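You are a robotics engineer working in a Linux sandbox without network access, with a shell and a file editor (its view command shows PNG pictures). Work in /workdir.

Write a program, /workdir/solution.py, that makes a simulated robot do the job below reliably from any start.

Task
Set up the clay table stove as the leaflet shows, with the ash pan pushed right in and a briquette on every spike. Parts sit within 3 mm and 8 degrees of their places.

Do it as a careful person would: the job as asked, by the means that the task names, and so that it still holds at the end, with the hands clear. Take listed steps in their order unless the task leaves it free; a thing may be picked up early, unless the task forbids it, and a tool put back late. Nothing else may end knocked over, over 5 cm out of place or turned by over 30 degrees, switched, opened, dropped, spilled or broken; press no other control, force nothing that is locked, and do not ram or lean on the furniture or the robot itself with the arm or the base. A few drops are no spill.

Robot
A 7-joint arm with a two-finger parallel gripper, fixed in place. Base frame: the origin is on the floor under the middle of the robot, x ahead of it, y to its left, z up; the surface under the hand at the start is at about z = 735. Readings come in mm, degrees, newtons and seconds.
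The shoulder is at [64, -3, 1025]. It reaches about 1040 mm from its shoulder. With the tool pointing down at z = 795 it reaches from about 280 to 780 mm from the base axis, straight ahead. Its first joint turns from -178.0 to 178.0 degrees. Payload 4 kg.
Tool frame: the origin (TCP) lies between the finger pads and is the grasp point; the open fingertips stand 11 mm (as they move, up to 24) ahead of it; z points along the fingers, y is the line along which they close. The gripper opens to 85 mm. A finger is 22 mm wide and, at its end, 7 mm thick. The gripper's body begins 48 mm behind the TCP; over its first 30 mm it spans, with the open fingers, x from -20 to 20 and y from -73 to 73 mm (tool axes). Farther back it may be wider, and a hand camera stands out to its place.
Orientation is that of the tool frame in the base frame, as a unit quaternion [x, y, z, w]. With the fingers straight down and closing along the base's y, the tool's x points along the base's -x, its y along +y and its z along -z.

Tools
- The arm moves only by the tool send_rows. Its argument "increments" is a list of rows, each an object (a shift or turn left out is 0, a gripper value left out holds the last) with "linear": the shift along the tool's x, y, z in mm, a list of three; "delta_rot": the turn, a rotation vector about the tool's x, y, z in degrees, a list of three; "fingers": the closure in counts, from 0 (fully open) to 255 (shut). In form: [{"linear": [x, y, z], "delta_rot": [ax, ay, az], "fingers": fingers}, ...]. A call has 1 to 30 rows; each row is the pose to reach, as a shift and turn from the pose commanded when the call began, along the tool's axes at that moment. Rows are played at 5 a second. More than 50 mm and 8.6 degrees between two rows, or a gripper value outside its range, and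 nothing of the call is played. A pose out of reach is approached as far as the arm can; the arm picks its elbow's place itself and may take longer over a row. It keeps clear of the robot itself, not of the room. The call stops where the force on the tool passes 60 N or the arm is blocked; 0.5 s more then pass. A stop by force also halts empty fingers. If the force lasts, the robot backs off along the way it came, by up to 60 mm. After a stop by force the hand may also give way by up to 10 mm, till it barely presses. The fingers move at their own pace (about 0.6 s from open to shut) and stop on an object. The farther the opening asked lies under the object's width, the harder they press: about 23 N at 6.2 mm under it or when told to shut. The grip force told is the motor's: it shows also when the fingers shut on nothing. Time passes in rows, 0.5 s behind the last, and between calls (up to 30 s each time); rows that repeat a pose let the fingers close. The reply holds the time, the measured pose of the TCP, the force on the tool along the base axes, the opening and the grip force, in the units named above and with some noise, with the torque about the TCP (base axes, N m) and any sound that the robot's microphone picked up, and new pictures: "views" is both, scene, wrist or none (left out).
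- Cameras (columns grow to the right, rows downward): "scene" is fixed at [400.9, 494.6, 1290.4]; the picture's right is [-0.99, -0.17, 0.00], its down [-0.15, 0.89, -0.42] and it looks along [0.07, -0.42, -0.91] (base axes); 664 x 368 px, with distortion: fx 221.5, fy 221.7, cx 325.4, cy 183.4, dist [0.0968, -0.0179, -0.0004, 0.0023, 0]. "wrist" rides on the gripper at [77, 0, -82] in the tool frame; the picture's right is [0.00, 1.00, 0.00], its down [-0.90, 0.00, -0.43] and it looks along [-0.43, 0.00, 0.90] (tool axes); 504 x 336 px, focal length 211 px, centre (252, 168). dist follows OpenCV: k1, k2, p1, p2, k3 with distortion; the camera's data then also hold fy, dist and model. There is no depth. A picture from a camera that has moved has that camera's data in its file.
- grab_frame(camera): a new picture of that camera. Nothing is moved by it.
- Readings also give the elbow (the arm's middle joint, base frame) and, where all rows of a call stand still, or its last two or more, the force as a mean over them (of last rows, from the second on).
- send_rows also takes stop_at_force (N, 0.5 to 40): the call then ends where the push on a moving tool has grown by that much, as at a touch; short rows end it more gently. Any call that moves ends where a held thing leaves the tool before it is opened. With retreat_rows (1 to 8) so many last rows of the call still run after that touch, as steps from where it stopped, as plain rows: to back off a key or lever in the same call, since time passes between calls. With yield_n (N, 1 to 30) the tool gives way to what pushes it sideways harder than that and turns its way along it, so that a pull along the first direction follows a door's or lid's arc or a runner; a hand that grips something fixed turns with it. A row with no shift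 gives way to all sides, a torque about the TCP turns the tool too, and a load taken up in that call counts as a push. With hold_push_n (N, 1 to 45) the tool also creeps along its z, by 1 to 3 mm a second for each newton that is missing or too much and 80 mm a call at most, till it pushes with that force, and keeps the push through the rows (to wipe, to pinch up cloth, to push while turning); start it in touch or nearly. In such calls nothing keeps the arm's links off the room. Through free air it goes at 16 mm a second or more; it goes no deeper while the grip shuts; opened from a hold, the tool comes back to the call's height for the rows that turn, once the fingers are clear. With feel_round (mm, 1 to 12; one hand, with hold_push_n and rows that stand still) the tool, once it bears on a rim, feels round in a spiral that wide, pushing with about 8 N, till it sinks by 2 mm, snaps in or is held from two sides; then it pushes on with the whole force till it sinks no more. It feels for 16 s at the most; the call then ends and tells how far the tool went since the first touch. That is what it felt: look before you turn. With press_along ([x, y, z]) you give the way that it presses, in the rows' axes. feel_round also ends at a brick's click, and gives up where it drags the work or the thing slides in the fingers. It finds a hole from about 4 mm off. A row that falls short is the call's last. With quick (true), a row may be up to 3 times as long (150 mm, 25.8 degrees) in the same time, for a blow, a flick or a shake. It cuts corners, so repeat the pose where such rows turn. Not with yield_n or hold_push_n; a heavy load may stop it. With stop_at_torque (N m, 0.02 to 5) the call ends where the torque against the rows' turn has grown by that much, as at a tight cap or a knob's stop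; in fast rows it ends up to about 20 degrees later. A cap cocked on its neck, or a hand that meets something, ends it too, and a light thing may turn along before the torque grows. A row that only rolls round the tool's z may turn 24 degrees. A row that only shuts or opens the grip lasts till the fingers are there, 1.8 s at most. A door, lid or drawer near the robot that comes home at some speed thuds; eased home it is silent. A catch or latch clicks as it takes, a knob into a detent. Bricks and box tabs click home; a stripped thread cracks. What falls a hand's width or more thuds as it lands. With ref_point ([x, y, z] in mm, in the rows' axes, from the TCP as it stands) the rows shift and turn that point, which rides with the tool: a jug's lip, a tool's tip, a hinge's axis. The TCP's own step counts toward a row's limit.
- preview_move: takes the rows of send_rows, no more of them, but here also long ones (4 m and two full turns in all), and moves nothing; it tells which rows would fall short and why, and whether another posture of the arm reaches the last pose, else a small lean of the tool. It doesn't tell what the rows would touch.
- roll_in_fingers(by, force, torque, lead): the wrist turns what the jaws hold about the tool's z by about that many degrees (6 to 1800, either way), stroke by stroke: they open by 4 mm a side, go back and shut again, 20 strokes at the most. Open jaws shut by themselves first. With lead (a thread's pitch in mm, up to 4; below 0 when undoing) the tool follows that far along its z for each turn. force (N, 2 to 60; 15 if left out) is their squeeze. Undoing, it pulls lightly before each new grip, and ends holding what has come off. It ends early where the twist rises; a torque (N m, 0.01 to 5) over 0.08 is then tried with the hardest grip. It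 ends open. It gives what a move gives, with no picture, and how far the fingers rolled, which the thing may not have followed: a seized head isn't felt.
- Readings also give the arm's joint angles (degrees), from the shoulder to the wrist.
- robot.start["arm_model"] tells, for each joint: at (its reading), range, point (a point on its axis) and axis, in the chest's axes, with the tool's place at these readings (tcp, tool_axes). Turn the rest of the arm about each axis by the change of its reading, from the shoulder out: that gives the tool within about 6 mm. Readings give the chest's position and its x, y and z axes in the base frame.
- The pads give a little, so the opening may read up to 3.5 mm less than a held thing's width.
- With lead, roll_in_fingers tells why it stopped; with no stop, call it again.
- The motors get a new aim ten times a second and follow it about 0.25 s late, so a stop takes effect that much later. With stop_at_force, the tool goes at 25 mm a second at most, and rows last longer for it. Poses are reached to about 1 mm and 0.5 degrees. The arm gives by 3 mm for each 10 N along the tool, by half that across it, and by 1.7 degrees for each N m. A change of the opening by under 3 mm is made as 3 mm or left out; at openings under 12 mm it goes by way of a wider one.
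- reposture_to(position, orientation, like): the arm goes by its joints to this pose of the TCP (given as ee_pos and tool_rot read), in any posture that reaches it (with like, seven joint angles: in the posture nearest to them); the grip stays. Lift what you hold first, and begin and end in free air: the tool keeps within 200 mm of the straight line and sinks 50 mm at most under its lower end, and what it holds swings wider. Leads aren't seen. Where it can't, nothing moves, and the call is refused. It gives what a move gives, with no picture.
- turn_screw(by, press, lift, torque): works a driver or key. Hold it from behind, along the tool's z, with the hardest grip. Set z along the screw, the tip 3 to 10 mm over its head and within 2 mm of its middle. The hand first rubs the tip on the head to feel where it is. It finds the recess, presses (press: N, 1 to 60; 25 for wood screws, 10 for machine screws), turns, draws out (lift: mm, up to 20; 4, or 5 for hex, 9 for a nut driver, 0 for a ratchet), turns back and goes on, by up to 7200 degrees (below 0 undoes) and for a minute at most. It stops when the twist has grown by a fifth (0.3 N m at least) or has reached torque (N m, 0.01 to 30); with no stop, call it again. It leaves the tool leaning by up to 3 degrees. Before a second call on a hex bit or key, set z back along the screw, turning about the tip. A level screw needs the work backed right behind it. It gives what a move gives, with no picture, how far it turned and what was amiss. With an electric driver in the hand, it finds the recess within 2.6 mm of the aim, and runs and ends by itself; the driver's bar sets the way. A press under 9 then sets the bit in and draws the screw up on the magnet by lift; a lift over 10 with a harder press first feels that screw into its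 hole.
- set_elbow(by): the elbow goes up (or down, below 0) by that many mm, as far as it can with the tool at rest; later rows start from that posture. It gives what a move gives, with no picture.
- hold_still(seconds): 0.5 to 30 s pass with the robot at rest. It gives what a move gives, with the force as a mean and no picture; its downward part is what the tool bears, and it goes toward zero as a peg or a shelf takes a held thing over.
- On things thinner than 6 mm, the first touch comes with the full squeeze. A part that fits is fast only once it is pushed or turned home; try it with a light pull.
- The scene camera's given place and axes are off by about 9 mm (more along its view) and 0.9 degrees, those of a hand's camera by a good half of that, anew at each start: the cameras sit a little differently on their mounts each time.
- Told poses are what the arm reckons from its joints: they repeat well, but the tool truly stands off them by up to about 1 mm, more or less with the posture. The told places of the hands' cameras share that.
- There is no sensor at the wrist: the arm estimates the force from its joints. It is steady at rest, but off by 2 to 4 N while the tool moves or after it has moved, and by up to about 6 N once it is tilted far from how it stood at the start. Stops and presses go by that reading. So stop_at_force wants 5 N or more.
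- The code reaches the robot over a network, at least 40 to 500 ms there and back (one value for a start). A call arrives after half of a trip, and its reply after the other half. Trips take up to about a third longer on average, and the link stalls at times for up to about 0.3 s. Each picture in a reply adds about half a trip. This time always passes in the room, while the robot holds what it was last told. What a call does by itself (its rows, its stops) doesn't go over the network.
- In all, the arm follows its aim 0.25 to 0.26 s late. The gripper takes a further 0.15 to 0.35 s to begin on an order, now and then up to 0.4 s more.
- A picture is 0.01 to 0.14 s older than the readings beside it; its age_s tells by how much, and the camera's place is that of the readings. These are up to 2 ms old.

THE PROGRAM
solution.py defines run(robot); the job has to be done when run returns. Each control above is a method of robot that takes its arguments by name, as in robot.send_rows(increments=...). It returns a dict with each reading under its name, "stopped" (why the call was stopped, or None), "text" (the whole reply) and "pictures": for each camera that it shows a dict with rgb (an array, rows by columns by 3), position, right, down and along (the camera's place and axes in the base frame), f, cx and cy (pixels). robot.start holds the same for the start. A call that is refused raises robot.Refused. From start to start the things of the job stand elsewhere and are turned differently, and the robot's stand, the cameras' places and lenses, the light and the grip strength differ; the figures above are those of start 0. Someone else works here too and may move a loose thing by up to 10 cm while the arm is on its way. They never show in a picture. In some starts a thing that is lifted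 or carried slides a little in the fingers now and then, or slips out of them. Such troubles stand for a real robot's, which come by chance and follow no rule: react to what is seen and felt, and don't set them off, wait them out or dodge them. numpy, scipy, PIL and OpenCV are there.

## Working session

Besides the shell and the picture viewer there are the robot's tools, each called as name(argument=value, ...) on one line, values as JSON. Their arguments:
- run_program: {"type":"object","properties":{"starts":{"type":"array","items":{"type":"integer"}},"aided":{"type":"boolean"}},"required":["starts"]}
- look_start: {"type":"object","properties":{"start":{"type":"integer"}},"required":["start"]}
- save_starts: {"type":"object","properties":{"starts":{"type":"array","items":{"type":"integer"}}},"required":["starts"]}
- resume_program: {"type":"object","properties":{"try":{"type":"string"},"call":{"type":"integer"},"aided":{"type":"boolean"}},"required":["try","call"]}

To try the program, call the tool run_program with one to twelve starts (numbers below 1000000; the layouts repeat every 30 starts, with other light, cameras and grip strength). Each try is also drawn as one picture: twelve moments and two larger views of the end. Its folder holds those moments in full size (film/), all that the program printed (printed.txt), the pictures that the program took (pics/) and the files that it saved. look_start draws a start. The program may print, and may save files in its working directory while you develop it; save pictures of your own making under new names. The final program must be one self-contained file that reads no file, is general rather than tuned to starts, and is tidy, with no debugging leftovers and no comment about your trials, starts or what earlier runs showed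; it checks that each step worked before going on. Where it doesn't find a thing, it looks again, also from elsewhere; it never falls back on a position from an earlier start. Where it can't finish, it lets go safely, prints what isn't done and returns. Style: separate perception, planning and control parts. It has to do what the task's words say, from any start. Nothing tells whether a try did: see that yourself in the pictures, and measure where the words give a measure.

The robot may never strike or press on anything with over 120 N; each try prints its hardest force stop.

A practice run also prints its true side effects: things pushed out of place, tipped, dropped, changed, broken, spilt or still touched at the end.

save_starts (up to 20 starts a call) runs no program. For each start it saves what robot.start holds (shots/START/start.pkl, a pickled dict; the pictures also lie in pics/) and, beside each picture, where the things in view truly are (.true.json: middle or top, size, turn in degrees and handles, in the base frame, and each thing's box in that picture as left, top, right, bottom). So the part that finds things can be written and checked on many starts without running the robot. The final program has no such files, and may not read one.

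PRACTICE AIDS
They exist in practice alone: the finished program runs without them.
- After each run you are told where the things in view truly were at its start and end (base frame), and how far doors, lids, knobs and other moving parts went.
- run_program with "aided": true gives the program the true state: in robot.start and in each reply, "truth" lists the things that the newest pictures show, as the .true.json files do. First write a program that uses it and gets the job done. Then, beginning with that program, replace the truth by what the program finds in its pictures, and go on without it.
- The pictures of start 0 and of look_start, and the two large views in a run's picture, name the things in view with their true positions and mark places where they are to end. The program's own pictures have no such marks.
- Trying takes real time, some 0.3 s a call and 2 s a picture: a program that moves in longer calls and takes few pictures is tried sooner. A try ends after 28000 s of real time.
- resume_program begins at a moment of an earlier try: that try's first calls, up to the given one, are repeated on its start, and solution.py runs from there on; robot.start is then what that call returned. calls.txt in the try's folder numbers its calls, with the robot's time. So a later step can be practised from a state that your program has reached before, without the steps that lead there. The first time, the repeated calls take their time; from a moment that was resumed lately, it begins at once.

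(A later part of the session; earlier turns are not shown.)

```bash
cd /workdir; cat src/c_perception.py
```

```text
# =============================================================================
# Perception
# =============================================================================

class Camera:
    """The hand camera's place on the tool, shared by all its pictures so that it can be refined later."""

    def __init__(self, picture, tool):
        told = shift(*picture["position"])
        axes = np.array([picture["right"], picture["down"], picture["along"]]).T
        told[:3, :3] = Rotation.from_matrix(axes).as_matrix()
        self.mount = inverse(tool) @ told


class View:
    """A picture of the hand camera, with the hand as it stood."""

    def __init__(self, picture, tool, opening, camera):
        self.image = picture["rgb"].astype(np.float32)
        self.focal, self.middle = picture["f"], np.array([picture["cx"], picture["cy"]]) - 0.5
        self.size = np.array(self.image.shape[1::-1])
        self.camera = camera
        self.hand = Thing(fingers_shape(round(opening)), tool)
        steps = np.diff(cv2.blur(self.image, (1, 3)), axis=1)
        self.grain = max(0.6, float(np.percentile(np.sqrt((steps ** 2).mean(2)), 35)))

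    @property
    def pose(self):
        return self.hand.pose @ self.camera.mount

    def project(self, points):
        seen = apply(inverse(self.pose), points)
        return seen[:, :2] / np.maximum(seen[:, 2:], 1.0) * self.focal + self.middle

    def shows(self, points, thing, blockers):
        """Which points of the thing are in the picture and not hidden by the hand or the blockers."""
        pixels, eye = self.project(points), origin(self.pose)
        shown = ((pixels > 3) & (pixels < self.size - 4)).all(1)
        sight = thing.centre - eye
        for blocker, shrink in [(self.hand, -1.0)] + [(blocker, 0.4) for blocker in blockers]:
            offset = blocker.centre - eye
            miss = offset - sight * np.clip(offset @ sight / (sight @ sight), 0, 1)
            if shown.any() and np.linalg.norm(miss) < blocker.shape.radius + thing.shape.radius:
                local = inverse(blocker.pose)
                shown[shown] = ~blocker.shape.hides(apply(local, points[shown]), apply(local, eye), shrink)
        return shown

    def sample(self, pixels):
        pixels = pixels.astype(np.float32)
        return cv2.remap(self.image, pixels[..., 0], pixels[..., 1], cv2.INTER_CUBIC, borderMode=cv2.BORDER_REPLICATE)

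    def nearest_edges(self, pixels, normals, span):
        """For each pixel, the offset along its normal of the likeliest edge, and how distinct that is (0 to 1)."""
        offsets = np.arange(-span - 1, span + 1.01, 0.5)
        probes = pixels[:, None] + offsets[:, None] * normals[:, None]
        along = (normals[:, ::-1] * [-1, 1])[:, None]
        profiles = sum(self.sample(probes + k * along) for k in (-1, 0, 1)) / 3
        slope = np.sqrt(((profiles[:, 2:] - profiles[:, :-2]) ** 2).mean(2))
        peaks = (slope[:, 1:-1] >= slope[:, :-2]) & (slope[:, 1:-1] > slope[:, 2:])
        offsets = offsets[2:-2]
        merit = peaks * np.sqrt(slope[:, 1:-1]) * np.exp(-0.85 * (offsets / span) ** 2)
        best, rows = merit.argmax(1), np.arange(len(pixels))
        before, peak, after = (slope[rows, best + k] for k in range(3))
        offset = offsets[best] + 0.25 * (before - after) / np.minimum(before - 2 * peak + after, -1e-6)
        distinct = np.clip((peak / self.grain - 1.5) / 3, 0, 1) * peaks[rows, best]
        return np.clip(offset, -span - 1, span + 1), distinct

    def match(self, thing, others, span):
        """Pairs the thing's visible contours with edges in the picture."""
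        contours = thing.shape.contours(apply(inverse(thing.pose), origin(self.pose)))
        points, directions = apply(thing.pose, contours[:, :3]), contours[:, 3:] @ thing.pose[:3, :3].T
        shown = self.shows(points, thing, [thing, *others])
        if not shown.any():
            return None
        points, pixels = points[shown], self.project(points[shown])
        tangents = self.project(points + 0.1 * directions[shown]) - pixels
        normals = tangents[:, ::-1] * [-1, 1] / np.linalg.norm(tangents, axis=1, keepdims=True).clip(1e-9)
        offsets, distinct = self.nearest_edges(pixels, normals, span)
        seen = apply(inverse(self.pose), points)
        slopes = np.c_[normals, -(normals * seen[:, :2]).sum(1) / seen[:, 2]] * self.focal / seen[:, 2:]
        return Match(points, slopes @ self.pose[:3, :3].T, offsets, distinct)

    def overhead(self, height, area):
        """The picture as a map of the level plane at that height, and where that map is valid."""
        plane = np.array([[area.cell, 0, area.low[0]], [0, area.cell, area.low[1]], [0, 0, height], [0, 0, 1]])
        lens = np.array([[self.focal, 0, self.middle[0]], [0, self.focal, self.middle[1]], [0, 0, 1]])
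        warp = lens @ (inverse(self.pose) @ plane)[:3]
        free = np.ones(self.image.shape[:2], np.uint8)
        for solid in self.hand.shape.solids:
            outline = cv2.convexHull(self.project(apply(self.hand.pose, solid)).clip(-4000, 4000).astype(np.int32))
            cv2.fillConvexPoly(free, outline, 0)
        free = cv2.erode(free, np.ones((9, 9), np.uint8), borderValue=0)
        flags = cv2.INTER_LINEAR | cv2.WARP_INVERSE_MAP
        return (cv2.warpPerspective(self.image, warp, area.size, flags=flags),
                cv2.warpPerspective(free, warp, area.size, flags=flags))


@dataclass
class Match:
    """Contour points, how their pixels move across the edge per mm, and where the picture has that edge."""
    points: np.ndarray
    slopes: np.ndarray
    offsets: np.ndarray
    distinct: np.ndarray

    def rows(self, frame):
        """How the pixels move with a shift and a turn of the points in that frame."""
        slopes, arms = self.slopes @ frame[:3, :3], apply(inverse(frame), self.points)
        return np.c_[slopes, np.radians(np.cross(arms, slopes))]


def robust_step(rows, offsets, weights, scale, spread, taken):
    """The step that best explains the offsets, outliers aside, with the total kept near zero by `spread`."""
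    stiffness = (0.6 / np.maximum(spread, 1e-4)) ** 2
    step = np.zeros(len(spread))
    for _ in range(5):
        weighted = rows.T * weights / (1 + ((offsets - rows @ step) / scale) ** 2)
        step = np.linalg.solve(weighted @ rows + np.diag(stiffness), weighted @ offsets - stiffness * taken)
    return step


def small_motion(step):
    return shift(*step[:3]) @ turn(*step[3:])


WIDE_SPANS, NEAR_SPANS = (8, 6, 4, 3, 2, 1.5, 1.5), (4, 3, 2, 1.5, 1.5)
ON_A_SURFACE = (10, 10, 0.2, 0.05, 0.05, 10)
ANY_WAY = (10, 10, 10, 10, 10, 10)
BELIEVED, CONFIRMED = 0.53, 0.6


def fit(thing, views, others, spread, spans=NEAR_SPANS, frame=None):
    """The thing moved so that its contours meet the pictures' edges.

    `spread` tells how far it may shift and turn along the axes of `frame` (the base's, at its middle).
    """
    frame = shift(*thing.centre) if frame is None else frame
    fitted, taken = Thing(thing.shape, thing.pose), np.zeros(6)
    for span in spans:
        matches = [match for view in views if (match := view.match(fitted, others, span))]
        if not matches:
            break
        taken += robust_step(np.vstack([match.rows(frame) for match in matches]),
                             np.concatenate([match.offsets for match in matches]),
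                             np.concatenate([match.distinct for match in matches]), span / 4, spread, taken)
        fitted.pose = frame @ small_motion(taken) @ inverse(frame) @ thing.pose
    return rated(fitted, views, others)


def rated(thing, views, others):
    """Notes how many of the thing's contour points are in view, and the share that the pictures confirm."""
    matches = [match for view in views if (match := view.match(thing, others, 1.5))]
    votes = [match.distinct * np.exp(-(match.offsets / 0.8) ** 2) for match in matches]
    thing.shown = sum(map(len, votes))
    thing.support = float(np.concatenate(votes).mean()) if thing.shown >= 20 else 0.0
    return thing


def evidence(thing):
    return (thing.support - 0.4) * math.sqrt(thing.shown)


def off_colour(thing, views, others):
    """How far a briquette is from looking black, or a pan rest from looking like steel; 0 where it does."""
    if thing.shape not in (BRIQUETTE, REST):
        return 0.0
    points = apply(thing.pose, 0.6 * thing.shape.corners + 0.4 * thing.shape.centre)
    pixels = [(view, view.project(points[view.shows(points, thing, others)])) for view in views]
    colours = np.vstack([np.zeros((1, 3))] + [view.sample(seen[None])[0] for view, seen in pixels if len(seen)])
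    light = np.percentile(colours.max(1), 80)
    tint = np.percentile(np.ptp(colours, axis=1) / (colours.max(1) + 15), 70)
    return max(0.0, tint - 0.2) + max(0.0, light - 120 if thing.shape is BRIQUETTE else 110 - light) / 400


def likelier(expected, unexpected):
    """The expected fit, unless the other one is clearly better."""
    return unexpected if unexpected.support > expected.support + 0.07 else expected


def calibrate(camera, stove, views):
    """Refines the camera's mount together with the stove's pose, from views of the stove from several sides."""
    told, frame, first = camera.mount, shift(*stove.centre), stove.pose
    spread, taken = np.array([20, 20, 10, 0.05, 0.05, 5, 6, 6, 6, 1, 1, 1]), np.zeros(12)
    for span in (12, 10) + WIDE_SPANS:
        matches = [(view, match) for view in views if (match := view.match(stove, [], span))]
        taken += robust_step(np.vstack([np.c_[match.rows(frame), -match.rows(view.pose)] for view, match in matches]),
                             np.concatenate([match.offsets for _, match in matches]),
                             np.concatenate([match.distinct for _, match in matches]), span / 4, spread, taken)
        stove.pose = frame @ small_motion(taken[:6]) @ inverse(frame) @ first
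        camera.mount = told @ small_motion(taken[6:])
    rated(stove, views, [])


class EdgeMap:
    """Edge directions of some views, laid out on level planes, in which outlines are looked for."""

    def __init__(self, views, low, high, cell=2.0):
        self.views, self.low, self.cell = views, np.array(low, float), cell
        self.size = tuple(fft.next_fast_len(int(length / cell)) for length in np.subtract(high, low))
        self.layers = {}

    def _layer(self, height):
        if height not in self.layers:
            total, cover = 0.0, 0.0
            for view in self.views:
                image, valid = view.overhead(height, self)
                image = cv2.GaussianBlur(image, (0, 0), 0.8)
                dx, dy = (cv2.Sobel(image, cv2.CV_32F, *order, scale=1 / 8) for order in ((1, 0), (0, 1)))
                doubled = (dx * dx - dy * dy).mean(2) + 2j * (dx * dy).mean(2)
                total = total + valid * doubled / ((dx * dx + dy * dy).mean(2) + (2.5 * view.grain) ** 2)
                cover = cover + valid
            self.layers[height] = fft.fft2((total / np.maximum(cover, 1)).astype(np.complex64))
        return self.layers[height]

    def _agreement(self, shape, pose):
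        """How well the shape's outline from above fits, for every shift of the pose across the map."""
        eye = apply(inverse(pose), [0.0, 0.0, 1e4])
        contours = shape.contours(eye)
        contours = contours[~shape.hides(contours[:, :3] + 0.3 * pose[2, :3], eye, -0.1)]
        points, directions = apply(pose, contours[:, :3]), contours[:, 3:] @ pose[:3, :3].T
        heights = np.round(points[:, 2] / 3) * 3
        spectrum, count = 0.0, 0
        for height in np.unique(heights):
            chosen = (heights == height) & (np.abs(directions[:, 2]) < 0.3)
            if chosen.sum() >= 0.15 * len(points):
                stencil = np.zeros(self.size[::-1], np.complex64)
                column, row = np.round(points[chosen, :2] / self.cell).astype(int).T
                np.add.at(stencil, (row % self.size[1], column % self.size[0]),
                          -(directions[chosen, 0] + 1j * directions[chosen, 1]) ** 2)
                spectrum = spectrum + self._layer(height) * fft.fft2(stencil).conj()
                count += chosen.sum()
        return fft.ifft2(spectrum).real / count

    def propose(self, shape, poses, count):
        """The best places for the shape, each in the best of the given poses (which stand at x = y = 0)."""
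        best, choice = np.full(self.size[::-1], -1.0), np.zeros(self.size[::-1], int)
        for index, pose in enumerate(poses):
            agreement = self._agreement(shape, pose)
            choice[agreement > best] = index
            best = np.maximum(best, agreement)
        proposals = []
        for _ in range(count):
            row, column = np.unravel_index(best.argmax(), best.shape)
            place = self.low + self.cell * np.array([column, row])
            proposals.append(Thing(shape, shift(*place) @ poses[choice[row, column]]))
            cv2.circle(best, (int(column), int(row)), int(16 / self.cell), -1.0, -1)
        return proposals


UPRIGHT, ON_ITS_SIDE, UPSIDE_DOWN = turn(), turn(x=90), turn(x=180)

# For each part: the ways it can lie, each with the turns about the vertical that are worth trying.
ATTITUDES = {
    GRILL_PAN: [(UPRIGHT, range(0, 180, 8))],
    GRATE: [(UPRIGHT, range(0, 60, 4))],
    ASH_PAN: [(UPRIGHT, range(0, 360, 4))],
    BRIQUETTE: [(UPRIGHT, range(0, 60, 12)), (ON_ITS_SIDE, range(0, 180, 10))],
    REST: [(UPRIGHT, [0]), (ON_ITS_SIDE, range(0, 180, 15))],
}


def resting(shape, orientation, level):
    """The pose with that orientation in which the shape lies on the level, centred over x = y = 0."""
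    middle, lowest = apply(orientation, shape.centre), apply(orientation, shape.corners)[:, 2].min()
    return shift(-middle[0], -middle[1], level - lowest) @ orientation


def end_for_end(thing):
    return Thing(thing.shape, thing.pose @ shift(*thing.shape.centre) @ UPSIDE_DOWN @ shift(*-thing.shape.centre))


def find_stove(views, table_height):
    """The stove's rough pose from views of the whole table."""
    edge_map = EdgeMap(views, (250, -500), (1000, 900), cell=3.0)
    poses = [shift(z=table_height + BOARD_THICKNESS) @ turn(z=angle) for angle in range(0, 360, 6)]
    fits = [fit(stove, views, [], (10, 10, 10, 0.05, 0.05, 10), WIDE_SPANS) for stove in edge_map.propose(STOVE, poses, 3)]
    return max(fits, key=evidence)


def find_in_hand(shape, grasp, view, others):
    """A held thing as the view shows it. `grasp` is its pose in the tool frame as last known."""
    tool = view.hand.pose
    pads = tool @ shift(z=12)
    firm, loose = ((1, 0.5, 0.4, 0.3, 0.6, 0.5), (10, 0.5, 10, 0.3, 10, 1))
    if shape is GRILL_PAN:
        firm, loose = ((1, 0.7, 0.7, 4, 2, 0.3), (10, 1, 10, 4, 10, 1))
    found = fit(Thing(shape, tool @ grasp), [view], others, firm, WIDE_SPANS[1:], pads)
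    if found.support > 0.82:
        return found
    slides = [pads @ shift(x=x, z=z) @ turn(y=pitch) @ inverse(pads)
              for x in (-12, -6, 0, 6, 12) for z in (-5, 0, 6, 12) for pitch in (-14, 0, 14)]
    fits = [fit(Thing(shape, slide @ tool @ grasp), [view], others, loose, WIDE_SPANS[1:], pads) for slide in slides]
    return likelier(found, max(fits, key=evidence))


class Scene:
    """What is known of the bench: the stove on its board, the parts in place, and the loose ones."""

    def __init__(self, stove):
        self.stove = stove
        self.board = Thing(BOARD, stove.pose @ shift(-32, 0, -BOARD_THICKNESS))
        self.bounds = [self.board, Thing(TABLE, stove.pose), Thing(BACKDROP, stove.pose)]
        self.level = stove.pose[2, 3]
        self.placed, self.loose, self.refuted = [], [], []

    def things(self, without=None):
        return [thing for thing in [self.stove, *self.placed, *self.loose] if thing is not without]

    def obstacles(self, without=None):
        return self.things(without) + self.bounds

    @property
    def top(self):
        return max(thing.corners[:, 2].max() for thing in self.things())

    def on_board(self, points):
        return self.board.gaps(np.c_[points[:, :2], np.full(len(points), self.level - 5)]) < 0

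    def missing(self, shape):
        return KIT[shape] - sum(thing.shape is shape for thing in self.things())

    def refit(self, thing, views, others, spans=NEAR_SPANS):
        """Fits a loose thing as lying where it was thought to, or else as lying any way."""
        return likelier(fit(thing, views, others, ON_A_SURFACE, spans), fit(thing, views, others, ANY_WAY, spans))

    def _tipped(self, thing):
        """The thing as it would lie across the board's edge, with one end on the table."""
        for angle in (3.5, 7):
            slope = shift(*thing.centre) @ turn(*-angle * self.board.pose[:3, 1]) @ shift(*-thing.centre) @ thing.pose
            lowest = apply(slope, thing.shape.corners)[:, 2].min()
            yield Thing(thing.shape, raised(slope, self.level - BOARD_THICKNESS - lowest))

    def _sightings(self, shape, edge_map):
        """Fits of the shape to whatever looks like it on the board or on the table."""
        others, views = self.things(), edge_map.views
        for (attitude, angles), drop in itertools.product(ATTITUDES[shape], (0, BOARD_THICKNESS)):
            poses = [resting(shape, turn(z=angle) @ attitude, self.level - drop) for angle in angles]
            for proposal in edge_map.propose(shape, poses, 2 * self.missing(shape) + 3):
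                over = self.on_board(proposal.corners)
                if (over.any() if drop == 0 else not over.all()):
                    yield fit(proposal, views, others, ON_A_SURFACE)
                if over.any() and not over.all():
                    yield from (fit(start, views, others, ANY_WAY) for start in self._tipped(proposal))

    def _is_free(self, thing):
        return (all(thing.gap_to(other) > -4 for other in self.things())
                and all(thing.gap_to(bound) > -6 for bound in self.bounds))

    def _credit(self, thing, views):
        """How far a sighting is believed: less where little of it shows, or where it lies oddly."""
        doubt = 4 / max(thing.shown, 1) + off_colour(thing, views, self.things()) + 0.03 * (tilt(thing.pose) > 1)
        refuted = any(other.shape is thing.shape and distance(other.pose, thing.pose) < 8 for other in self.refuted)
        return thing.support - doubt - 0.08 * refuted

    def find_loose(self, views, hints=()):
        """Looks for all parts that are not in place. `hints` are things worth checking where they are said to be."""
        self.loose = []
        edge_map = EdgeMap(views, (250, -500), (1000, 900))
        for shape in KIT:
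            if not self.missing(shape):
                continue
            fits = list(self._sightings(shape, edge_map))
            fits += [self.refit(hint, views, self.things(), WIDE_SPANS) for hint in hints if hint.shape is shape]
            credits = {thing: self._credit(thing, views) for thing in fits if thing.support > BELIEVED}
            for thing in sorted(credits, key=credits.get, reverse=True):
                if self.missing(shape) and credits[thing] > BELIEVED and self._is_free(thing):
                    self.loose.append(thing)

    def follow(self, thing, view):
        """Updates a loose thing from a close view. False where it, or one next to it, is not where it was."""
        found = self.refit(thing, [view], self.things(thing), WIDE_SPANS[1:])
        if found.support < CONFIRMED:
            self.refuted.append(thing)
            return False
        thing.pose = found.pose
        for other in self.loose:
            if other is not thing and other.gap_to(thing) < 60:
                seen = fit(other, [view], self.things(other), ON_A_SURFACE)
                if seen.shown > 40 and seen.support < 0.35:
                    return False
        return True

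    def standing(self, thing):
        """A briquette is the same either end up; other things are left as they are."""
        return end_for_end(thing) if thing.shape is BRIQUETTE and tilt(thing.pose) > 90 else thing

    def seated(self, thing, views):
        """A part that was just left on the stove, as the views show it."""
        others = self.things()
        found = likelier(fit(thing, views, others, (3, 3, 0.3, 0.3, 0.3, 3)), fit(thing, views, others, ANY_WAY, WIDE_SPANS))
        found.pose = inverse(self.drift(views[-1], found)) @ found.pose
        return found

    def drift(self, view, held):
        """How far the stove appears shifted in this view, which tells the arm's error in this posture."""
        seen = fit(self.stove, [view], [held, *self.placed], (0.7, 0.7, 0.15, 0.01, 0.01, 0.05), NEAR_SPANS[1:])
        return shift(*(origin(seen.pose) - origin(self.stove.pose))) if seen.support > CONFIRMED else shift()
```

```bash
cd /workdir; cat src/d_planning.py
```

```text
# =============================================================================
# Planning
# =============================================================================

class Reach:
    """Which tool poses the arm takes comfortably, with its elbow up."""

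    def __init__(self, start):
        model = start["arm_model"]
        joints = np.array(model["point"])
        self.shoulder = np.r_[joints[0, :2], joints[1, 2]] + start["chest position"]
        self.upper, self.fore, self.hand = np.linalg.norm(np.diff([*joints[1::2], model["tcp"]], axis=0), axis=1)
        self.longest = 0.978 * (self.upper + self.fore)

    def wrist(self, pose):
        return apply(pose, (0, 0, -self.hand)) - self.shoulder

    def joints(self, pose):
        """The seven joint angles, for a wrist within the arm's length."""
        wrist = self.wrist(pose)
        span = min(np.linalg.norm(wrist), self.longest)
        inner = np.arccos(np.clip([(self.upper ** 2 + span ** 2 - self.fore ** 2) / (2 * self.upper * span),
                                   (span ** 2 - self.upper ** 2 - self.fore ** 2) / (2 * self.upper * self.fore)], -1, 1))
        lift, bend = math.degrees(math.atan2(math.hypot(*wrist[:2]), wrist[2]) - inner[0]), math.degrees(inner[1])
        rest = turn(y=-lift - bend) @ turn(z=-bearing(wrist)) @ pose @ turn(z=180)
        return [bearing(wrist), lift, 0.0, bend, -bearing(rest[:2, 2]), tilt(rest), -bearing(rest[2, :2] * [-1, 1])]

    def strain(self, pose):
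        """Near 0 for an easy pose, infinite for one that is not to be tried."""
        _, _, _, bend, twist, nod, roll = self.joints(pose)
        if np.linalg.norm(self.wrist(pose)) > self.longest + 0.1 or bend > 140 or not 6 < nod < 108:
            return math.inf
        if abs(twist) > 110 or abs(roll) > 150:
            return math.inf
        return ((roll / 100) ** 4 + (twist / 70) ** 2 + (max(0.0, 36 - bend) / 8) ** 2
                + (max(0.0, bend - 130) / 6) ** 2 + (max(0.0, 18 - nod) / 8) ** 2)

    def drawn_in(self, pose):
        """The pose, moved towards the robot as far as the arm's length demands."""
        wrist = self.wrist(pose)
        excess = math.hypot(*wrist[:2]) - math.sqrt(self.longest ** 2 - wrist[2] ** 2)
        return shift(*-max(0.0, excess) * heading(bearing(wrist))) @ pose

    def easiest(self, poses):
        return min(poses, key=self.strain)


@dataclass
class Grip:
    """A way to hold a part: the tool's pose in the part's frame, and the openings that go with it."""
    tool: np.ndarray
    width: float
    opening: float
    release: float
    cost: float = 0.0
    along_fingers: bool = False

    def backed_off(self, tool, by):
        """A pose on the way to or from the part."""
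        slant = min(by, 35.0) if self.along_fingers else 0.0
        return raised(tool @ shift(z=-slant), by - slant)


def pinch(point, orientation, depth, width):
    """The tool's pose with the fingertips `depth` beyond the point."""
    return located(orientation, point) @ shift(z=depth - fingertip_reach(width))


def grips_for(thing):
    """The ways in which the thing may be held, whether or not there is room for them."""
    if thing.shape is ASH_PAN:
        for side, lean in ((0, 15), (0, 25), (0, 5), (0, -5), (180, -15)):
            for opening in (40, 28):
                yield Grip(pinch((-83.5, 0, 6.5), hand(side, lean), 0, 18), 18, opening, 30,
                           abs(lean - 15) / 15 + (opening < 40))
    elif thing.shape is GRATE:
        for side, lean in itertools.product(range(0, 360, 30), (15, 25, 5)):
            yield Grip(pinch((0, 0, 54), hand(side, lean), 12, 18), 18, 44, 34, abs(lean - 15) / 15)
    elif thing.shape is GRILL_PAN:
        for angle, way in itertools.product((*range(30, 151, 15), *range(210, 331, 15)), (1, -1)):
            orientation = turn(z=angle) @ turn(y=15) @ hand(90 * way)
            yield Grip(pinch(116 * heading(angle) + [0, 0, 4], orientation, 0, 4), 4, 17, 17,
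                       2 * (angle % 180 in (30, 150)), along_fingers=True)
    elif tilt(thing.pose) < 25:
        top, width, sides = (BRIQUETTE_HEIGHT - 11, 34.7, 60) if thing.shape is BRIQUETTE else (REST_HEIGHT - 8.5, 24, 30)
        for side, lean, spare in itertools.product(range(0, 360, sides), (12, 22, 32, 2, -12), (22, 11)):
            yield Grip(pinch((0, 0, top), hand(side, lean), thing.shape.corners[:, 2].max() - top, width), width,
                       width + spare, width + 7, abs(lean - 12) / 12 + (spare < 22))
    else:
        yield from grips_for_fallen(thing)


def grips_for_fallen(thing):
    """Grips across a briquette or rest that is not standing, with the fingers closing along a level line."""
    level = apply(inverse(thing.pose), origin(thing.pose) + np.cross(UP, thing.pose[:3, 2]))
    sides = [bearing(level) + way for way in (90, -90)] if np.linalg.norm(level) > 0.2 else range(0, 360, 45)
    for side in sides:
        width = 24.0
        if thing.shape is BRIQUETTE:
            side = 30 * round(side / 30)
            width = 40.0 if side % 60 else 34.7
        for lean, depth, spare in itertools.product(range(-165, 181, 15), (9, 3), (20, 10)):
            tool = pinch(thing.shape.centre, hand(side, lean), depth, width)
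            if (thing.pose @ tool)[2, 2] < -0.45:
                yield Grip(tool, width, width + spare, width + 12, (depth < 9) + (spare < 20))


def clearance(body, obstacles):
    """The smallest gap between a thing and the obstacles, up to 12 mm."""
    points, gap = apply(body.pose, body.shape.skin), 12.0
    for obstacle in obstacles:
        corners = obstacle.corners
        near = points[((points > corners.min(0) - gap) & (points < corners.max(0) + gap)).all(1)]
        if len(near):
            gap = min(gap, obstacle.gaps(near).min())
            if obstacle.shape.radius < 40:
                gap = min(gap, body.gaps(corners).min())
    return gap


@dataclass
class Seat:
    """A place for a part. It is lined up at `lead` from there and let go at `short` from there."""
    name: str
    shape: Shape
    pose: np.ndarray
    lead: tuple
    short: tuple = (0, 0, 0)

    def turns(self):
        """The poses in which the part is let go, all alike but for the part's symmetry."""
        return [shift(*self.short) @ self.pose @ turn(z=angle) for angle in range(0, 360, self.shape.period or 30)]

    def errors(self, thing):
        """How far the thing is from this place: in mm, and in degrees."""
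        offset = inverse(self.pose) @ thing.pose
        twist = abs(wrap(yaw(offset), self.shape.period)) if self.shape.period else 0.0
        return float(np.linalg.norm(thing.centre - apply(self.pose, self.shape.centre))), math.hypot(tilt(offset), twist)

    def is_filled(self, thing):
        away, askew = self.errors(thing)
        return away < 2.2 and askew < 5.5

    def is_entered(self, thing):
        """Whether the thing needs no more carrying: it is in place, or it is the ash pan part way into its slot."""
        x, y, z = origin(inverse(self.pose) @ thing.pose)
        sliding = self.shape is ASH_PAN and x > -75 and math.hypot(y, z) < 6 and self.errors(thing)[1] < 6
        return sliding or self.is_filled(thing)


def seats(scene):
    """The places in the leaflet's order. Each is worked out when its turn has come."""
    stove = scene.stove.pose
    inwards = stove[:3, 0]
    yield Seat("ash pan", ASH_PAN, stove @ shift(-38, 0, SLOT_FLOOR - 0.5), -135 * inwards + 3 * UP, -50 * inwards)
    yield Seat("grate", GRATE, stove @ shift(z=LEDGE_HEIGHT), 64 * UP)
    grate = scene.placed[-1]
    off_centre = (origin(grate.pose) - origin(stove)) * [1, 1, 0]
    for number, spike in enumerate(sorted(SPIKES, key=lambda spike: -spike[0]), 1):
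        pose = shift(*0.7 * off_centre) @ stove @ shift(*spike, LEDGE_HEIGHT + GRATE_THICKNESS)
        yield Seat(f"briquette {number}", BRIQUETTE, pose, 28 * UP)
    for number, pin in enumerate(PINS, 1):
        yield Seat(f"pan rest {number}", REST, stove @ shift(*pin, STOVE_HEIGHT), 22 * UP)
    yield Seat("grill pan", GRILL_PAN, stove @ shift(z=STOVE_HEIGHT + REST_HEIGHT) @ turn(z=90), 12 * UP)


@dataclass
class Plan:
    thing: Thing
    grip: Grip
    goal: np.ndarray
    cost: float


class Planner:
    """Chooses grips and goals that the arm reaches and that leave the hand room."""

    def __init__(self, scene, reach):
        self.scene, self.reach = scene, reach

    def tightness(self, grip, tool, opening, thing):
        """The cost of bringing the hand to that pose, with that opening, to take or leave the thing."""
        strain = self.reach.strain(tool)
        if strain + self.reach.strain(grip.backed_off(tool, 45)) == math.inf:
            return math.inf
        obstacles, gap = self.scene.obstacles(thing), math.inf
        for by in (7 if grip.along_fingers else 0, 20, 50, 90):
            gap = min(gap, clearance(Thing(hand_shape(round(opening)), grip.backed_off(tool, by)), obstacles))
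            if gap < 0.5:
                return math.inf
        return strain + (max(0.0, 6 - gap) / 1.5) ** 2

    def cost_to_take(self, thing, grip):
        return grip.cost + self.tightness(grip, thing.pose @ grip.tool, grip.opening, thing)

    def cost_to_leave(self, thing, grip, goal, lead):
        tool = goal @ grip.tool
        return self.reach.strain(shift(*lead) @ tool) + self.tightness(grip, tool, grip.release, thing)

    def best_goal(self, thing, grip, goals, lead, limit=math.inf):
        """The cheapest of the goals for a thing held with that grip, as (cost, goal), if it is under the limit."""
        best = (limit, None)
        strains = [self.reach.strain(goal @ grip.tool) + self.reach.strain(shift(*lead) @ goal @ grip.tool) for goal in goals]
        for index in np.argsort(strains):
            if strains[index] >= best[0]:
                break
            cost = self.cost_to_leave(thing, grip, goals[index], lead)
            if cost < best[0]:
                best = (cost, goals[index])
        return best

    def transfer(self, things, goals, lead):
        """The best plan that brings one of the things to one of the goals, or None."""
        options = [(grip.cost + self.reach.strain(thing.pose @ grip.tool), thing, grip)
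                   for thing in things for grip in grips_for(thing)]
        best = Plan(None, None, None, math.inf)
        for bound, thing, grip in sorted(options, key=lambda option: option[0]):
            if bound >= best.cost:
                break
            taking = self.cost_to_take(thing, grip)
            if taking < best.cost:
                leaving, goal = self.best_goal(thing, grip, goals, lead, best.cost - taking)
                if goal is not None:
                    best = Plan(thing, grip, goal, taking + leaving)
        return best if best.thing else None

    def runway(self):
        return Thing(RUNWAY, self.scene.stove.pose)

    def in_the_way(self, seat):
        """Loose things that stand where the part has to pass."""
        if seat.shape is not ASH_PAN:
            return []
        return [thing for thing in self.scene.loose if thing.shape is not ASH_PAN and thing.gap_to(self.runway()) < 0]

    def spare_places(self, thing, attitude, angles):
        """Poses on the board where the thing can be put down with room around it."""
        scene, shape = self.scene, thing.shape
        others = scene.things(thing) + ([] if scene.placed else [self.runway()])
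        spots = [apply(scene.board.pose, (x, y, 0)) * [1, 1, 0] for x in range(-130, 100, 30) for y in range(-400, 401, 30)]
        spots.sort(key=lambda spot: np.linalg.norm(spot - thing.centre * [1, 1, 0]))
        places = []
        for angle in angles:
            pose = resting(shape, turn(z=angle) @ attitude, scene.level)
            there = (Thing(shape, shift(*spot) @ pose) for spot in spots)
            there = (place for place in there if scene.on_board(place.corners).all())
            room = 45 if shape.radius < 40 else 10
            free = (place.pose for place in there if all(place.gap_to(other) > room for other in others))
            places += itertools.islice(free, 0, 12, 4)
        return places

    def spare_choices(self, thing):
        """Lists of spare places, the most useful way of lying first."""
        if thing.shape is ASH_PAN:
            yield self.spare_places(thing, UPRIGHT, (90, -90))
        yield self.spare_places(thing, UPRIGHT, range(0, 360, 30))
        if thing.shape is BRIQUETTE:
            yield self.spare_places(thing, UPSIDE_DOWN, range(0, 360, 30))
        if thing.shape in (BRIQUETTE, REST):
            yield [place @ turn(z=roll) for place in self.spare_places(thing, ON_ITS_SIDE, range(0, 360, 45))
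                   for roll in range(0, 360, 60)]

    def set_aside(self, thing):
        """A plan that leaves the thing on a free spot, standing if it can be, or None."""
        plans = (self.transfer([thing], places, 20 * UP) for places in self.spare_choices(thing))
        return next(filter(None, plans), None)
```

```bash
cd /workdir; cat src/e_control.py
```

```text
# =============================================================================
# Control
# =============================================================================

class Setback(Exception):
    """A step did not go as planned; the scene has to be looked at again."""


class Arm:
    """Moves the tool through poses in the base frame and keeps the latest readings."""

    OPENINGS = (0.0, 8.3, 17.9, 32.0, 45.1, 57.9, 72.0, 85.0)
    COUNTS = (255, 230, 200, 160, 120, 80, 40, 0)
    ROWS_PER_CALL = 30

    def __init__(self, robot):
        self.robot, self.reading = robot, robot.start
        self.reach = Reach(robot.start)
        self.aim = self.pose
        self.camera = Camera(robot.start["pictures"]["wrist"], self.pose)

    @property
    def pose(self):
        pose = shift(*self.reading["ee_pos"])
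        pose[:3, :3] = Rotation.from_quat(self.reading["tool_rot"]).as_matrix()
        return pose

    @property
    def opening(self):
        return self.reading["opening"]

    @property
    def azimuth(self):
        return bearing(self.reach.wrist(self.aim))

    def _play(self, poses, opening=None, **options):
        """Plays the poses as rows. Returns False where a stop ended them early."""
        for first in range(0, len(poses), self.ROWS_PER_CALL):
            batch = poses[first:first + self.ROWS_PER_CALL]
            steps = [inverse(self.aim) @ pose for pose in batch]
            rows = [{"linear": origin(step).tolist(), "delta_rot": rotation_vector(step).tolist()} for step in steps]
            if opening is not None:
                for row in rows:
                    row["fingers"] = int(round(np.interp(opening, self.OPENINGS, self.COUNTS)))
            self.reading = self.robot.send_rows(increments=rows, **options)
            self.aim = batch[-1]
            if self.reading["stopped"]:
                self.aim = self.pose
                return False
            if "out of reach" in self.reading["text"] or distance(self.aim, self.pose) > 15:
                self.aim = self.pose
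                raise Setback("the arm fell short of a pose")
        return True

    def _line(self, start, end, step):
        """Poses from start to end, eased at both ends. The camera never swings through the robot's side."""
        (lean0, side0), (lean1, side1) = lean_and_side(start), lean_and_side(end)
        arm0, arm1 = (bearing(origin(pose) - self.reach.shoulder) for pose in (start, end))
        side0, side1 = arm0 + wrap(side0 - arm0), arm1 + wrap(side1 - arm1)
        if abs(wrap(side1 - side0)) < 10:
            side1 = side0 + wrap(side1 - side0)
        swing = abs(side1 - side0) + np.linalg.norm(lean1 - lean0) * 2 + abs(side1 - side0) * np.linalg.norm(lean0) / 60
        count = max(1, math.ceil(1.6 * max(distance(start, end) / step, swing / min(8.0, step / 4))))
        poses = []
        for share in (1 - np.cos(np.pi * np.arange(1, count + 1) / count)) / 2:
            orientation = turn(z=side0 + share * (side1 - side0)) @ turn(*(lean0 + share * (lean1 - lean0))) @ hand(0)
            poses.append(self.reach.drawn_in(located(orientation, origin(start) + share * (origin(end) - origin(start)))))
        return poses

    def move(self, *stations, step=45.0, opening=None):
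        """Goes through the stations in free air."""
        poses, last = [], self.aim
        for station in stations:
            if distance(last, station) + angle_between(last, station) > 0.05:
                poses += self._line(last, station, step)
                last = poses[-1]
        if not self._play(poses + [last], opening):
            raise Setback(f"a move was stopped ({self.reading['stopped']})")
        lag = inverse(self.aim) @ self.pose
        self.aim = self.aim @ shift(*0.6 * origin(lag)) @ turn(*0.6 * rotation_vector(lag))

    def settle_at(self, pose):
        """Goes to a pose close by, and corrects until the readings agree with it."""
        for _ in range(4):
            self.move(pose, step=15)
            if distance(self.pose, pose) < 0.4 and angle_between(self.pose, pose) < 0.3:
                break

    def feel_to(self, pose, last=10.0, force=8.0):
        """Goes straight to the pose, slowly over the `last` mm. Returns False where it met something before."""
        start, length = self.aim, distance(self.aim, pose)
        slow = min(last, length)
        ways = [*np.linspace(0, length - slow, math.ceil((length - slow) / 6) + 1)[1:],
                *np.linspace(length - slow, length, math.ceil(slow / 2) + 1)[1:], length]
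        swing = rotation_vector(inverse(start) @ pose)
        poses = [located(start @ turn(*share * swing), origin(start) + share * (origin(pose) - origin(start)))
                 for share in np.array(ways) / max(length, 1e-6)]
        return self._play(poses, stop_at_force=force)

    def set_opening(self, opening):
        self._play([self.aim] * 3, opening)

    def look(self):
        self._play([self.aim], views="wrist")
        return View(self.reading["pictures"]["wrist"], self.pose, self.opening, self.camera)

    def straighten(self, height):
        """Brings the arm, by its joints, into a plain posture with the elbow up and the hand at that height."""
        for radius in (420, 480, 360):
            position = self.reach.shoulder + radius * heading(self.azimuth)
            pose = at_height(located(hand(self.azimuth, 20), position), height)
            try:
                self.reading = self.robot.reposture_to(position=origin(pose).tolist(), like=self.reach.joints(pose),
                                                       orientation=Rotation.from_matrix(pose[:3, :3]).as_quat().tolist())
            except self.robot.Refused:
                continue
            self.aim = self.pose
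            return

    def camera_at(self, position, orientation):
        """The tool pose with that orientation which puts the camera at the position."""
        return located(orientation, position - apply(orientation, origin(self.camera.mount)))

    def vantage(self, target, side, away, lean=25):
        """A tool pose from which the camera, turned to that side, has the target in the middle of its picture."""
        outwards = bearing(target - self.reach.shoulder)
        poses = []
        for extra in (0, 10, 20, 30):
            orientation = turn(*extra * heading(outwards - 90)) @ hand(side, lean)
            poses.append(self.camera_at(target - away * (orientation @ self.camera.mount)[:3, 2], orientation))
        return min(poses, key=lambda pose: round(min(self.reach.strain(pose), 99) / 3))


class Job:
    """Puts the parts in their places one after the other, and starts a step afresh where it goes wrong."""

    TABLE_HEIGHT, SURVEY_HEIGHT = 735.0, 1110.0
    SURVEY = ((530, -130, -90), (530, 90, -90), (530, 20, 90), (530, 220, 90), (530, 400, 90), (530, 560, 90))
    SECOND_SURVEY = ((420, -280, -40), (620, -150, 0), (430, 0, 0), (430, 300, 20), (650, 300, 20), (450, 600, 60))
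    ATTEMPTS = 7
    HEADROOM = 22.0

    def __init__(self, robot):
        self.arm = Arm(robot)
        self.scene = self.planner = None
        self.held, self.grip, self.grasp = None, None, None
        self.hints = []
        self.done = []

    # ----- Getting about -----

    def lowest(self, tool):
        """The height of the lowest point of the hand, and of what it holds, with the tool at that pose."""
        points = hand_shape(round(self.arm.opening)).corners
        if self.held:
            points = np.vstack([points, apply(self.grasp, self.held.shape.corners)])
        return apply(tool, points)[:, 2].min()

    def overhead(self, tool):
        """The pose, raised until it is above everything on the bench."""
        top = self.scene.top if self.scene else self.TABLE_HEIGHT + 200
        return raised(tool, max(0.0, top + self.HEADROOM - self.lowest(tool)))

    def travel(self, tool, opening=None):
        self.arm.move(self.overhead(self.arm.aim), self.overhead(tool), tool, opening=opening)

    def look_from(self, tool):
        self.travel(tool, opening=85)
        return self.arm.look()

    # ----- Finding things -----

    def sweep(self, stations):
        """Views of the bench from above, beginning at the nearer end."""
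        poses = [self.arm.camera_at((x, y, self.SURVEY_HEIGHT), hand(side, 25)) for x, y, side in stations]
        if distance(self.arm.aim, poses[-1]) < distance(self.arm.aim, poses[0]):
            poses.reverse()
        return [self.look_from(pose) for pose in poses]

    def look_around(self, target, stations):
        """Views of a point; each station is the camera's side relative to the arm, its distance, and a lean."""
        outwards = bearing(target - self.arm.reach.shoulder)
        if stations[0][0] * self.arm.reading["joint angles"][6] < 0:
            stations = stations[::-1]
        return [self.look_from(self.overhead(self.arm.vantage(target, outwards + side, away, lean)))
                for side, away, lean in stations]

    def find_bench(self):
        """Finds the stove, calibrates the camera on it, and finds the loose parts."""
        views = []
        for stations in (self.SURVEY, self.SECOND_SURVEY):
            views += self.sweep(stations)
            stove = find_stove(views, self.TABLE_HEIGHT)
            calibrate(self.arm.camera, stove, views)
            if stove.support < BELIEVED:
                continue
            self.scene = Scene(stove)
            mouth = apply(stove.pose, (0, 0, STOVE_HEIGHT))
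            views += self.look_around(mouth, ((95, 200, 10), (0, 270, 30), (0, 170, 15), (-95, 200, 10)))
            calibrate(self.arm.camera, stove, views)
            if stove.support > CONFIRMED:
                self.scene = Scene(stove)
                self.planner = Planner(self.scene, self.arm.reach)
                self.scene.find_loose(views)
                return
        raise Setback("the stove was not found")

    def find_again(self, shape):
        """Looks for the loose parts anew, from more and more places while one of that shape is not accounted for."""
        views = self.sweep(self.SURVEY)
        self.scene.find_loose(views, self.hints)
        if self.scene.missing(shape):
            mouth = apply(self.scene.stove.pose, (0, 0, STOVE_HEIGHT))
            views += self.look_around(mouth, ((80, 220, 15), (0, 200, 25), (-80, 220, 15)))
            self.scene.find_loose(views, self.hints)
        if self.scene.missing(shape):
            self.scene.find_loose(views + self.sweep(self.SECOND_SURVEY), self.hints)

    # ----- Taking and leaving -----

    def take(self, thing, grip):
        """Grips the thing after a last look from just above, and lifts it clear of its support."""
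        arm, tool = self.arm, thing.pose @ grip.tool
        above = max(thing.corners[:, 2].max() + 20, self.scene.level + 75) - self.lowest(tool)
        self.travel(grip.backed_off(tool, above), opening=grip.opening)
        if not self.scene.follow(thing, arm.look()):
            raise Setback(f"things are not where they were around the {thing.shape.name}")
        if self.planner.cost_to_take(thing, grip) == math.inf:
            raise Setback(f"there is no room to take the {thing.shape.name} that way")
        tool = thing.pose @ grip.tool
        arm.settle_at(grip.backed_off(tool, above))
        if grip.along_fingers:
            arm.feel_to(grip.backed_off(tool, 35), last=0)
        arm.feel_to(tool, last=8)
        if distance(arm.pose, tool) > 4:
            self.back_off(grip)
            raise Setback(f"the hand met something on its way to the {thing.shape.name}")
        arm.set_opening(0)
        if not grip.width - 6 < arm.opening < grip.width + 6 or arm.opening < 1.5:
            arm.set_opening(grip.opening)
            self.back_off(grip)
            raise Setback(f"the fingers did not close on the {thing.shape.name}")
        self.held, self.grip, self.grasp = thing, grip, inverse(arm.pose) @ thing.pose
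        self.grasp[1, 3] = inverse(grip.tool)[1, 3]
        self.scene.loose.remove(thing)
        arm.move(raised(arm.aim, 30), step=12)

    def back_off(self, grip):
        self.arm.move(grip.backed_off(self.arm.aim, 35), grip.backed_off(self.arm.aim, 65), step=20)

    def check_hold(self):
        if self.arm.opening < max(1.5, self.grip.width - 8):
            raise Setback(f"the {self.held.shape.name} slipped out of the fingers")

    def measure_grasp(self):
        """Sees how the part sits in the fingers now. Returns the stove's apparent shift in the same picture."""
        view = self.arm.look()
        self.check_hold()
        found = find_in_hand(self.held.shape, self.grasp, view, self.scene.things())
        if found.support > BELIEVED:
            self.grasp = inverse(self.arm.pose) @ found.pose
        return self.scene.drift(view, found)

    def tool_for(self, pose):
        """The tool pose that gives the held part that pose."""
        return pose @ inverse(self.grasp)

    def line_up(self, goal, lead):
        """Brings the held part to its lead in front of the goal. Returns the goal as the camera has it there."""
        arm = self.arm
        drift = self.measure_grasp()
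        for _ in range(3):
            tool = self.tool_for(drift @ shift(*lead) @ goal)
            arm.move(at_height(tool, max(tool[2, 3], arm.aim[2, 3])), step=20)
            if distance(arm.aim, tool) > 3 and not arm.feel_to(tool, last=0):
                arm.move(raised(arm.aim, 25), step=15)
            drift = self.measure_grasp()
            if distance(self.tool_for(drift @ shift(*lead) @ goal), arm.pose) < 3:
                break
        else:
            raise Setback(f"the {self.held.shape.name} could not be lined up")
        grip = replace(self.grip, tool=inverse(self.grasp))
        if self.planner.cost_to_leave(None, grip, goal, lead) == math.inf:
            raise Setback(f"the {self.held.shape.name} sits too badly in the fingers")
        arm.settle_at(self.tool_for(drift @ shift(*lead) @ goal))
        return drift @ goal

    def put(self, goal, lead):
        """Carries the held part to the goal, feels it home and lets go of it."""
        arm = self.arm
        self.travel(self.overhead(self.tool_for(shift(*lead) @ goal)))
        for nudge in ((0, 0), (0, 0), (1.2, 0), (-1.2, 0), (0, 1.2), (0, -1.2)):
            seen = shift(*nudge) @ self.line_up(goal, lead)
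            start, end = self.tool_for(shift(*nudge) @ shift(*lead) @ shift(*np.negative(nudge)) @ seen), self.tool_for(seen)
            if any(nudge):
                arm.settle_at(start)
            sideways = math.hypot(*lead[:2]) > 1
            if not sideways or arm.feel_to(raised(end, lead[2]), last=0, force=10):
                arm.feel_to(raised(end, -0.8), last=min(lead[2], 26))
            self.check_hold()
            if distance(arm.pose, end) < 4:
                return self.let_go()
            arm.move(start, step=15)
        raise Setback(f"the {self.held.shape.name} would not go into its place")

    def let_go(self):
        """Opens the fingers and backs off. Returns the thing where it was left."""
        thing = Thing(self.held.shape, self.arm.pose @ self.grasp)
        self.hints, self.held = [thing], None
        self.arm.set_opening(self.grip.release)
        self.back_off(self.grip)
        return thing

    def set_aside(self, thing):
        """Puts a loose thing on a free spot, better placed for what is to come."""
        plan = self.planner.set_aside(thing)
        if not plan:
            raise Setback(f"there is no way to take the {thing.shape.name}")
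        self.take(thing, plan.grip)
        self.scene.loose.append(self.scene.standing(self.put(plan.goal, 20 * UP)))

    def put_back(self):
        """Puts the held part on a free spot."""
        self.arm.move(self.overhead(self.arm.aim), step=20)
        self.measure_grasp()
        self.held.pose = self.arm.pose @ self.grasp
        grip = replace(self.grip, tool=inverse(self.grasp))
        for places in self.planner.spare_choices(self.held):
            _, goal = self.planner.best_goal(None, grip, places, 20 * UP)
            if goal is not None:
                self.travel(self.tool_for(raised(goal, 25)))
                self.arm.feel_to(self.tool_for(raised(goal, -3)), last=28)
                self.let_go()
                return

    # ----- The steps of the leaflet -----

    def push_home(self, thing, seat):
        """Pushes the ash pan, which lies in its slot, right in with the shut fingers."""
        arm = self.arm

        def behind(pose, gap):
            return pose @ pinch((-107 - gap, 0, 7), hand(0, 40), 0, 0)

        start = behind(shift(*(origin(thing.pose) - origin(seat.pose)) * [1, 1, 0]) @ seat.pose, 12)
        self.travel(raised(start, 45), opening=0)
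        if not arm.feel_to(start, last=0):
            raise Setback("the hand met something behind the ash pan")
        arm.feel_to(behind(seat.pose, -8), last=24)
        arm.move(shift(*-20 * seat.pose[:3, 0]) @ arm.aim, step=15)

    def inspect(self, seat, thing):
        """The part as it is seen now, near its place."""
        if seat.shape in (BRIQUETTE, REST):
            self.arm.set_opening(85)
            views = [self.arm.look()]
        else:
            views = self.look_around(apply(seat.pose, seat.shape.centre), ((40, 270, 25), (-40, 250, 20)))
        return self.scene.seated(thing, views)

    def attempt(self, seat):
        """One try at a step. Returns True where the part is seen to be in its place."""
        scene, planner = self.scene, self.planner
        for blocker in planner.in_the_way(seat):
            self.set_aside(blocker)
        things = [thing for thing in scene.loose if thing.shape is seat.shape]
        if not things:
            raise Setback(f"no {seat.shape.name} was found")
        thing = min(things, key=seat.errors)
        if seat.is_entered(thing):
            scene.loose.remove(thing)
        else:
            plan = planner.transfer([thing for thing in things if tilt(thing.pose) < 25], seat.turns(), seat.lead)
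            if not plan:
                self.set_aside(things[0])
                return False
            self.take(plan.thing, plan.grip)
            thing = self.put(plan.goal, seat.lead)
        if seat.shape is ASH_PAN:
            self.push_home(thing, seat)
            thing = Thing(ASH_PAN, seat.pose)
        self.hints = [thing]
        thing = self.inspect(seat, thing)
        if thing.support < CONFIRMED:
            raise Setback(f"the {seat.shape.name} is not seen in its place")
        (scene.placed if seat.is_filled(thing) else scene.loose).append(thing)
        return seat.is_filled(thing)

    def free_hand(self):
        """Leaves the hand empty and above the bench."""
        if self.held and self.arm.opening > max(1.5, self.grip.width - 8):
            self.put_back()
        elif self.held:
            self.hints, self.held = [Thing(self.held.shape, self.arm.pose @ self.grasp)], None
        self.arm.move(self.overhead(self.arm.aim), step=20)

    def complete(self, seat):
        upset = False
        for _ in range(self.ATTEMPTS):
            try:
                if upset:
                    self.free_hand()
                    self.find_again(seat.shape)
                    upset = False
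                if self.attempt(seat):
                    return
            except Setback as setback:
                print(f"{seat.name}: {setback}")
                upset = True
        raise Setback(f"the {seat.name} could not be put in its place")

    def set_up(self):
        self.arm.straighten(max(self.arm.pose[2, 3], 1075))
        self.find_bench()
        for seat in seats(self.scene):
            self.complete(seat)
            self.done.append(seat.name)


def run(robot):
    job = Job(robot)
    try:
        job.set_up()
        print("The stove is set up.")
    except (Setback, robot.Refused) as trouble:
        print(f"Stopped: {trouble}. In place: {', '.join(job.done) or 'nothing'}. The other parts are not.")
    try:
        job.free_hand()
    except (Setback, robot.Refused) as trouble:
        print(f"The hand could not be freed: {trouble}.")
```

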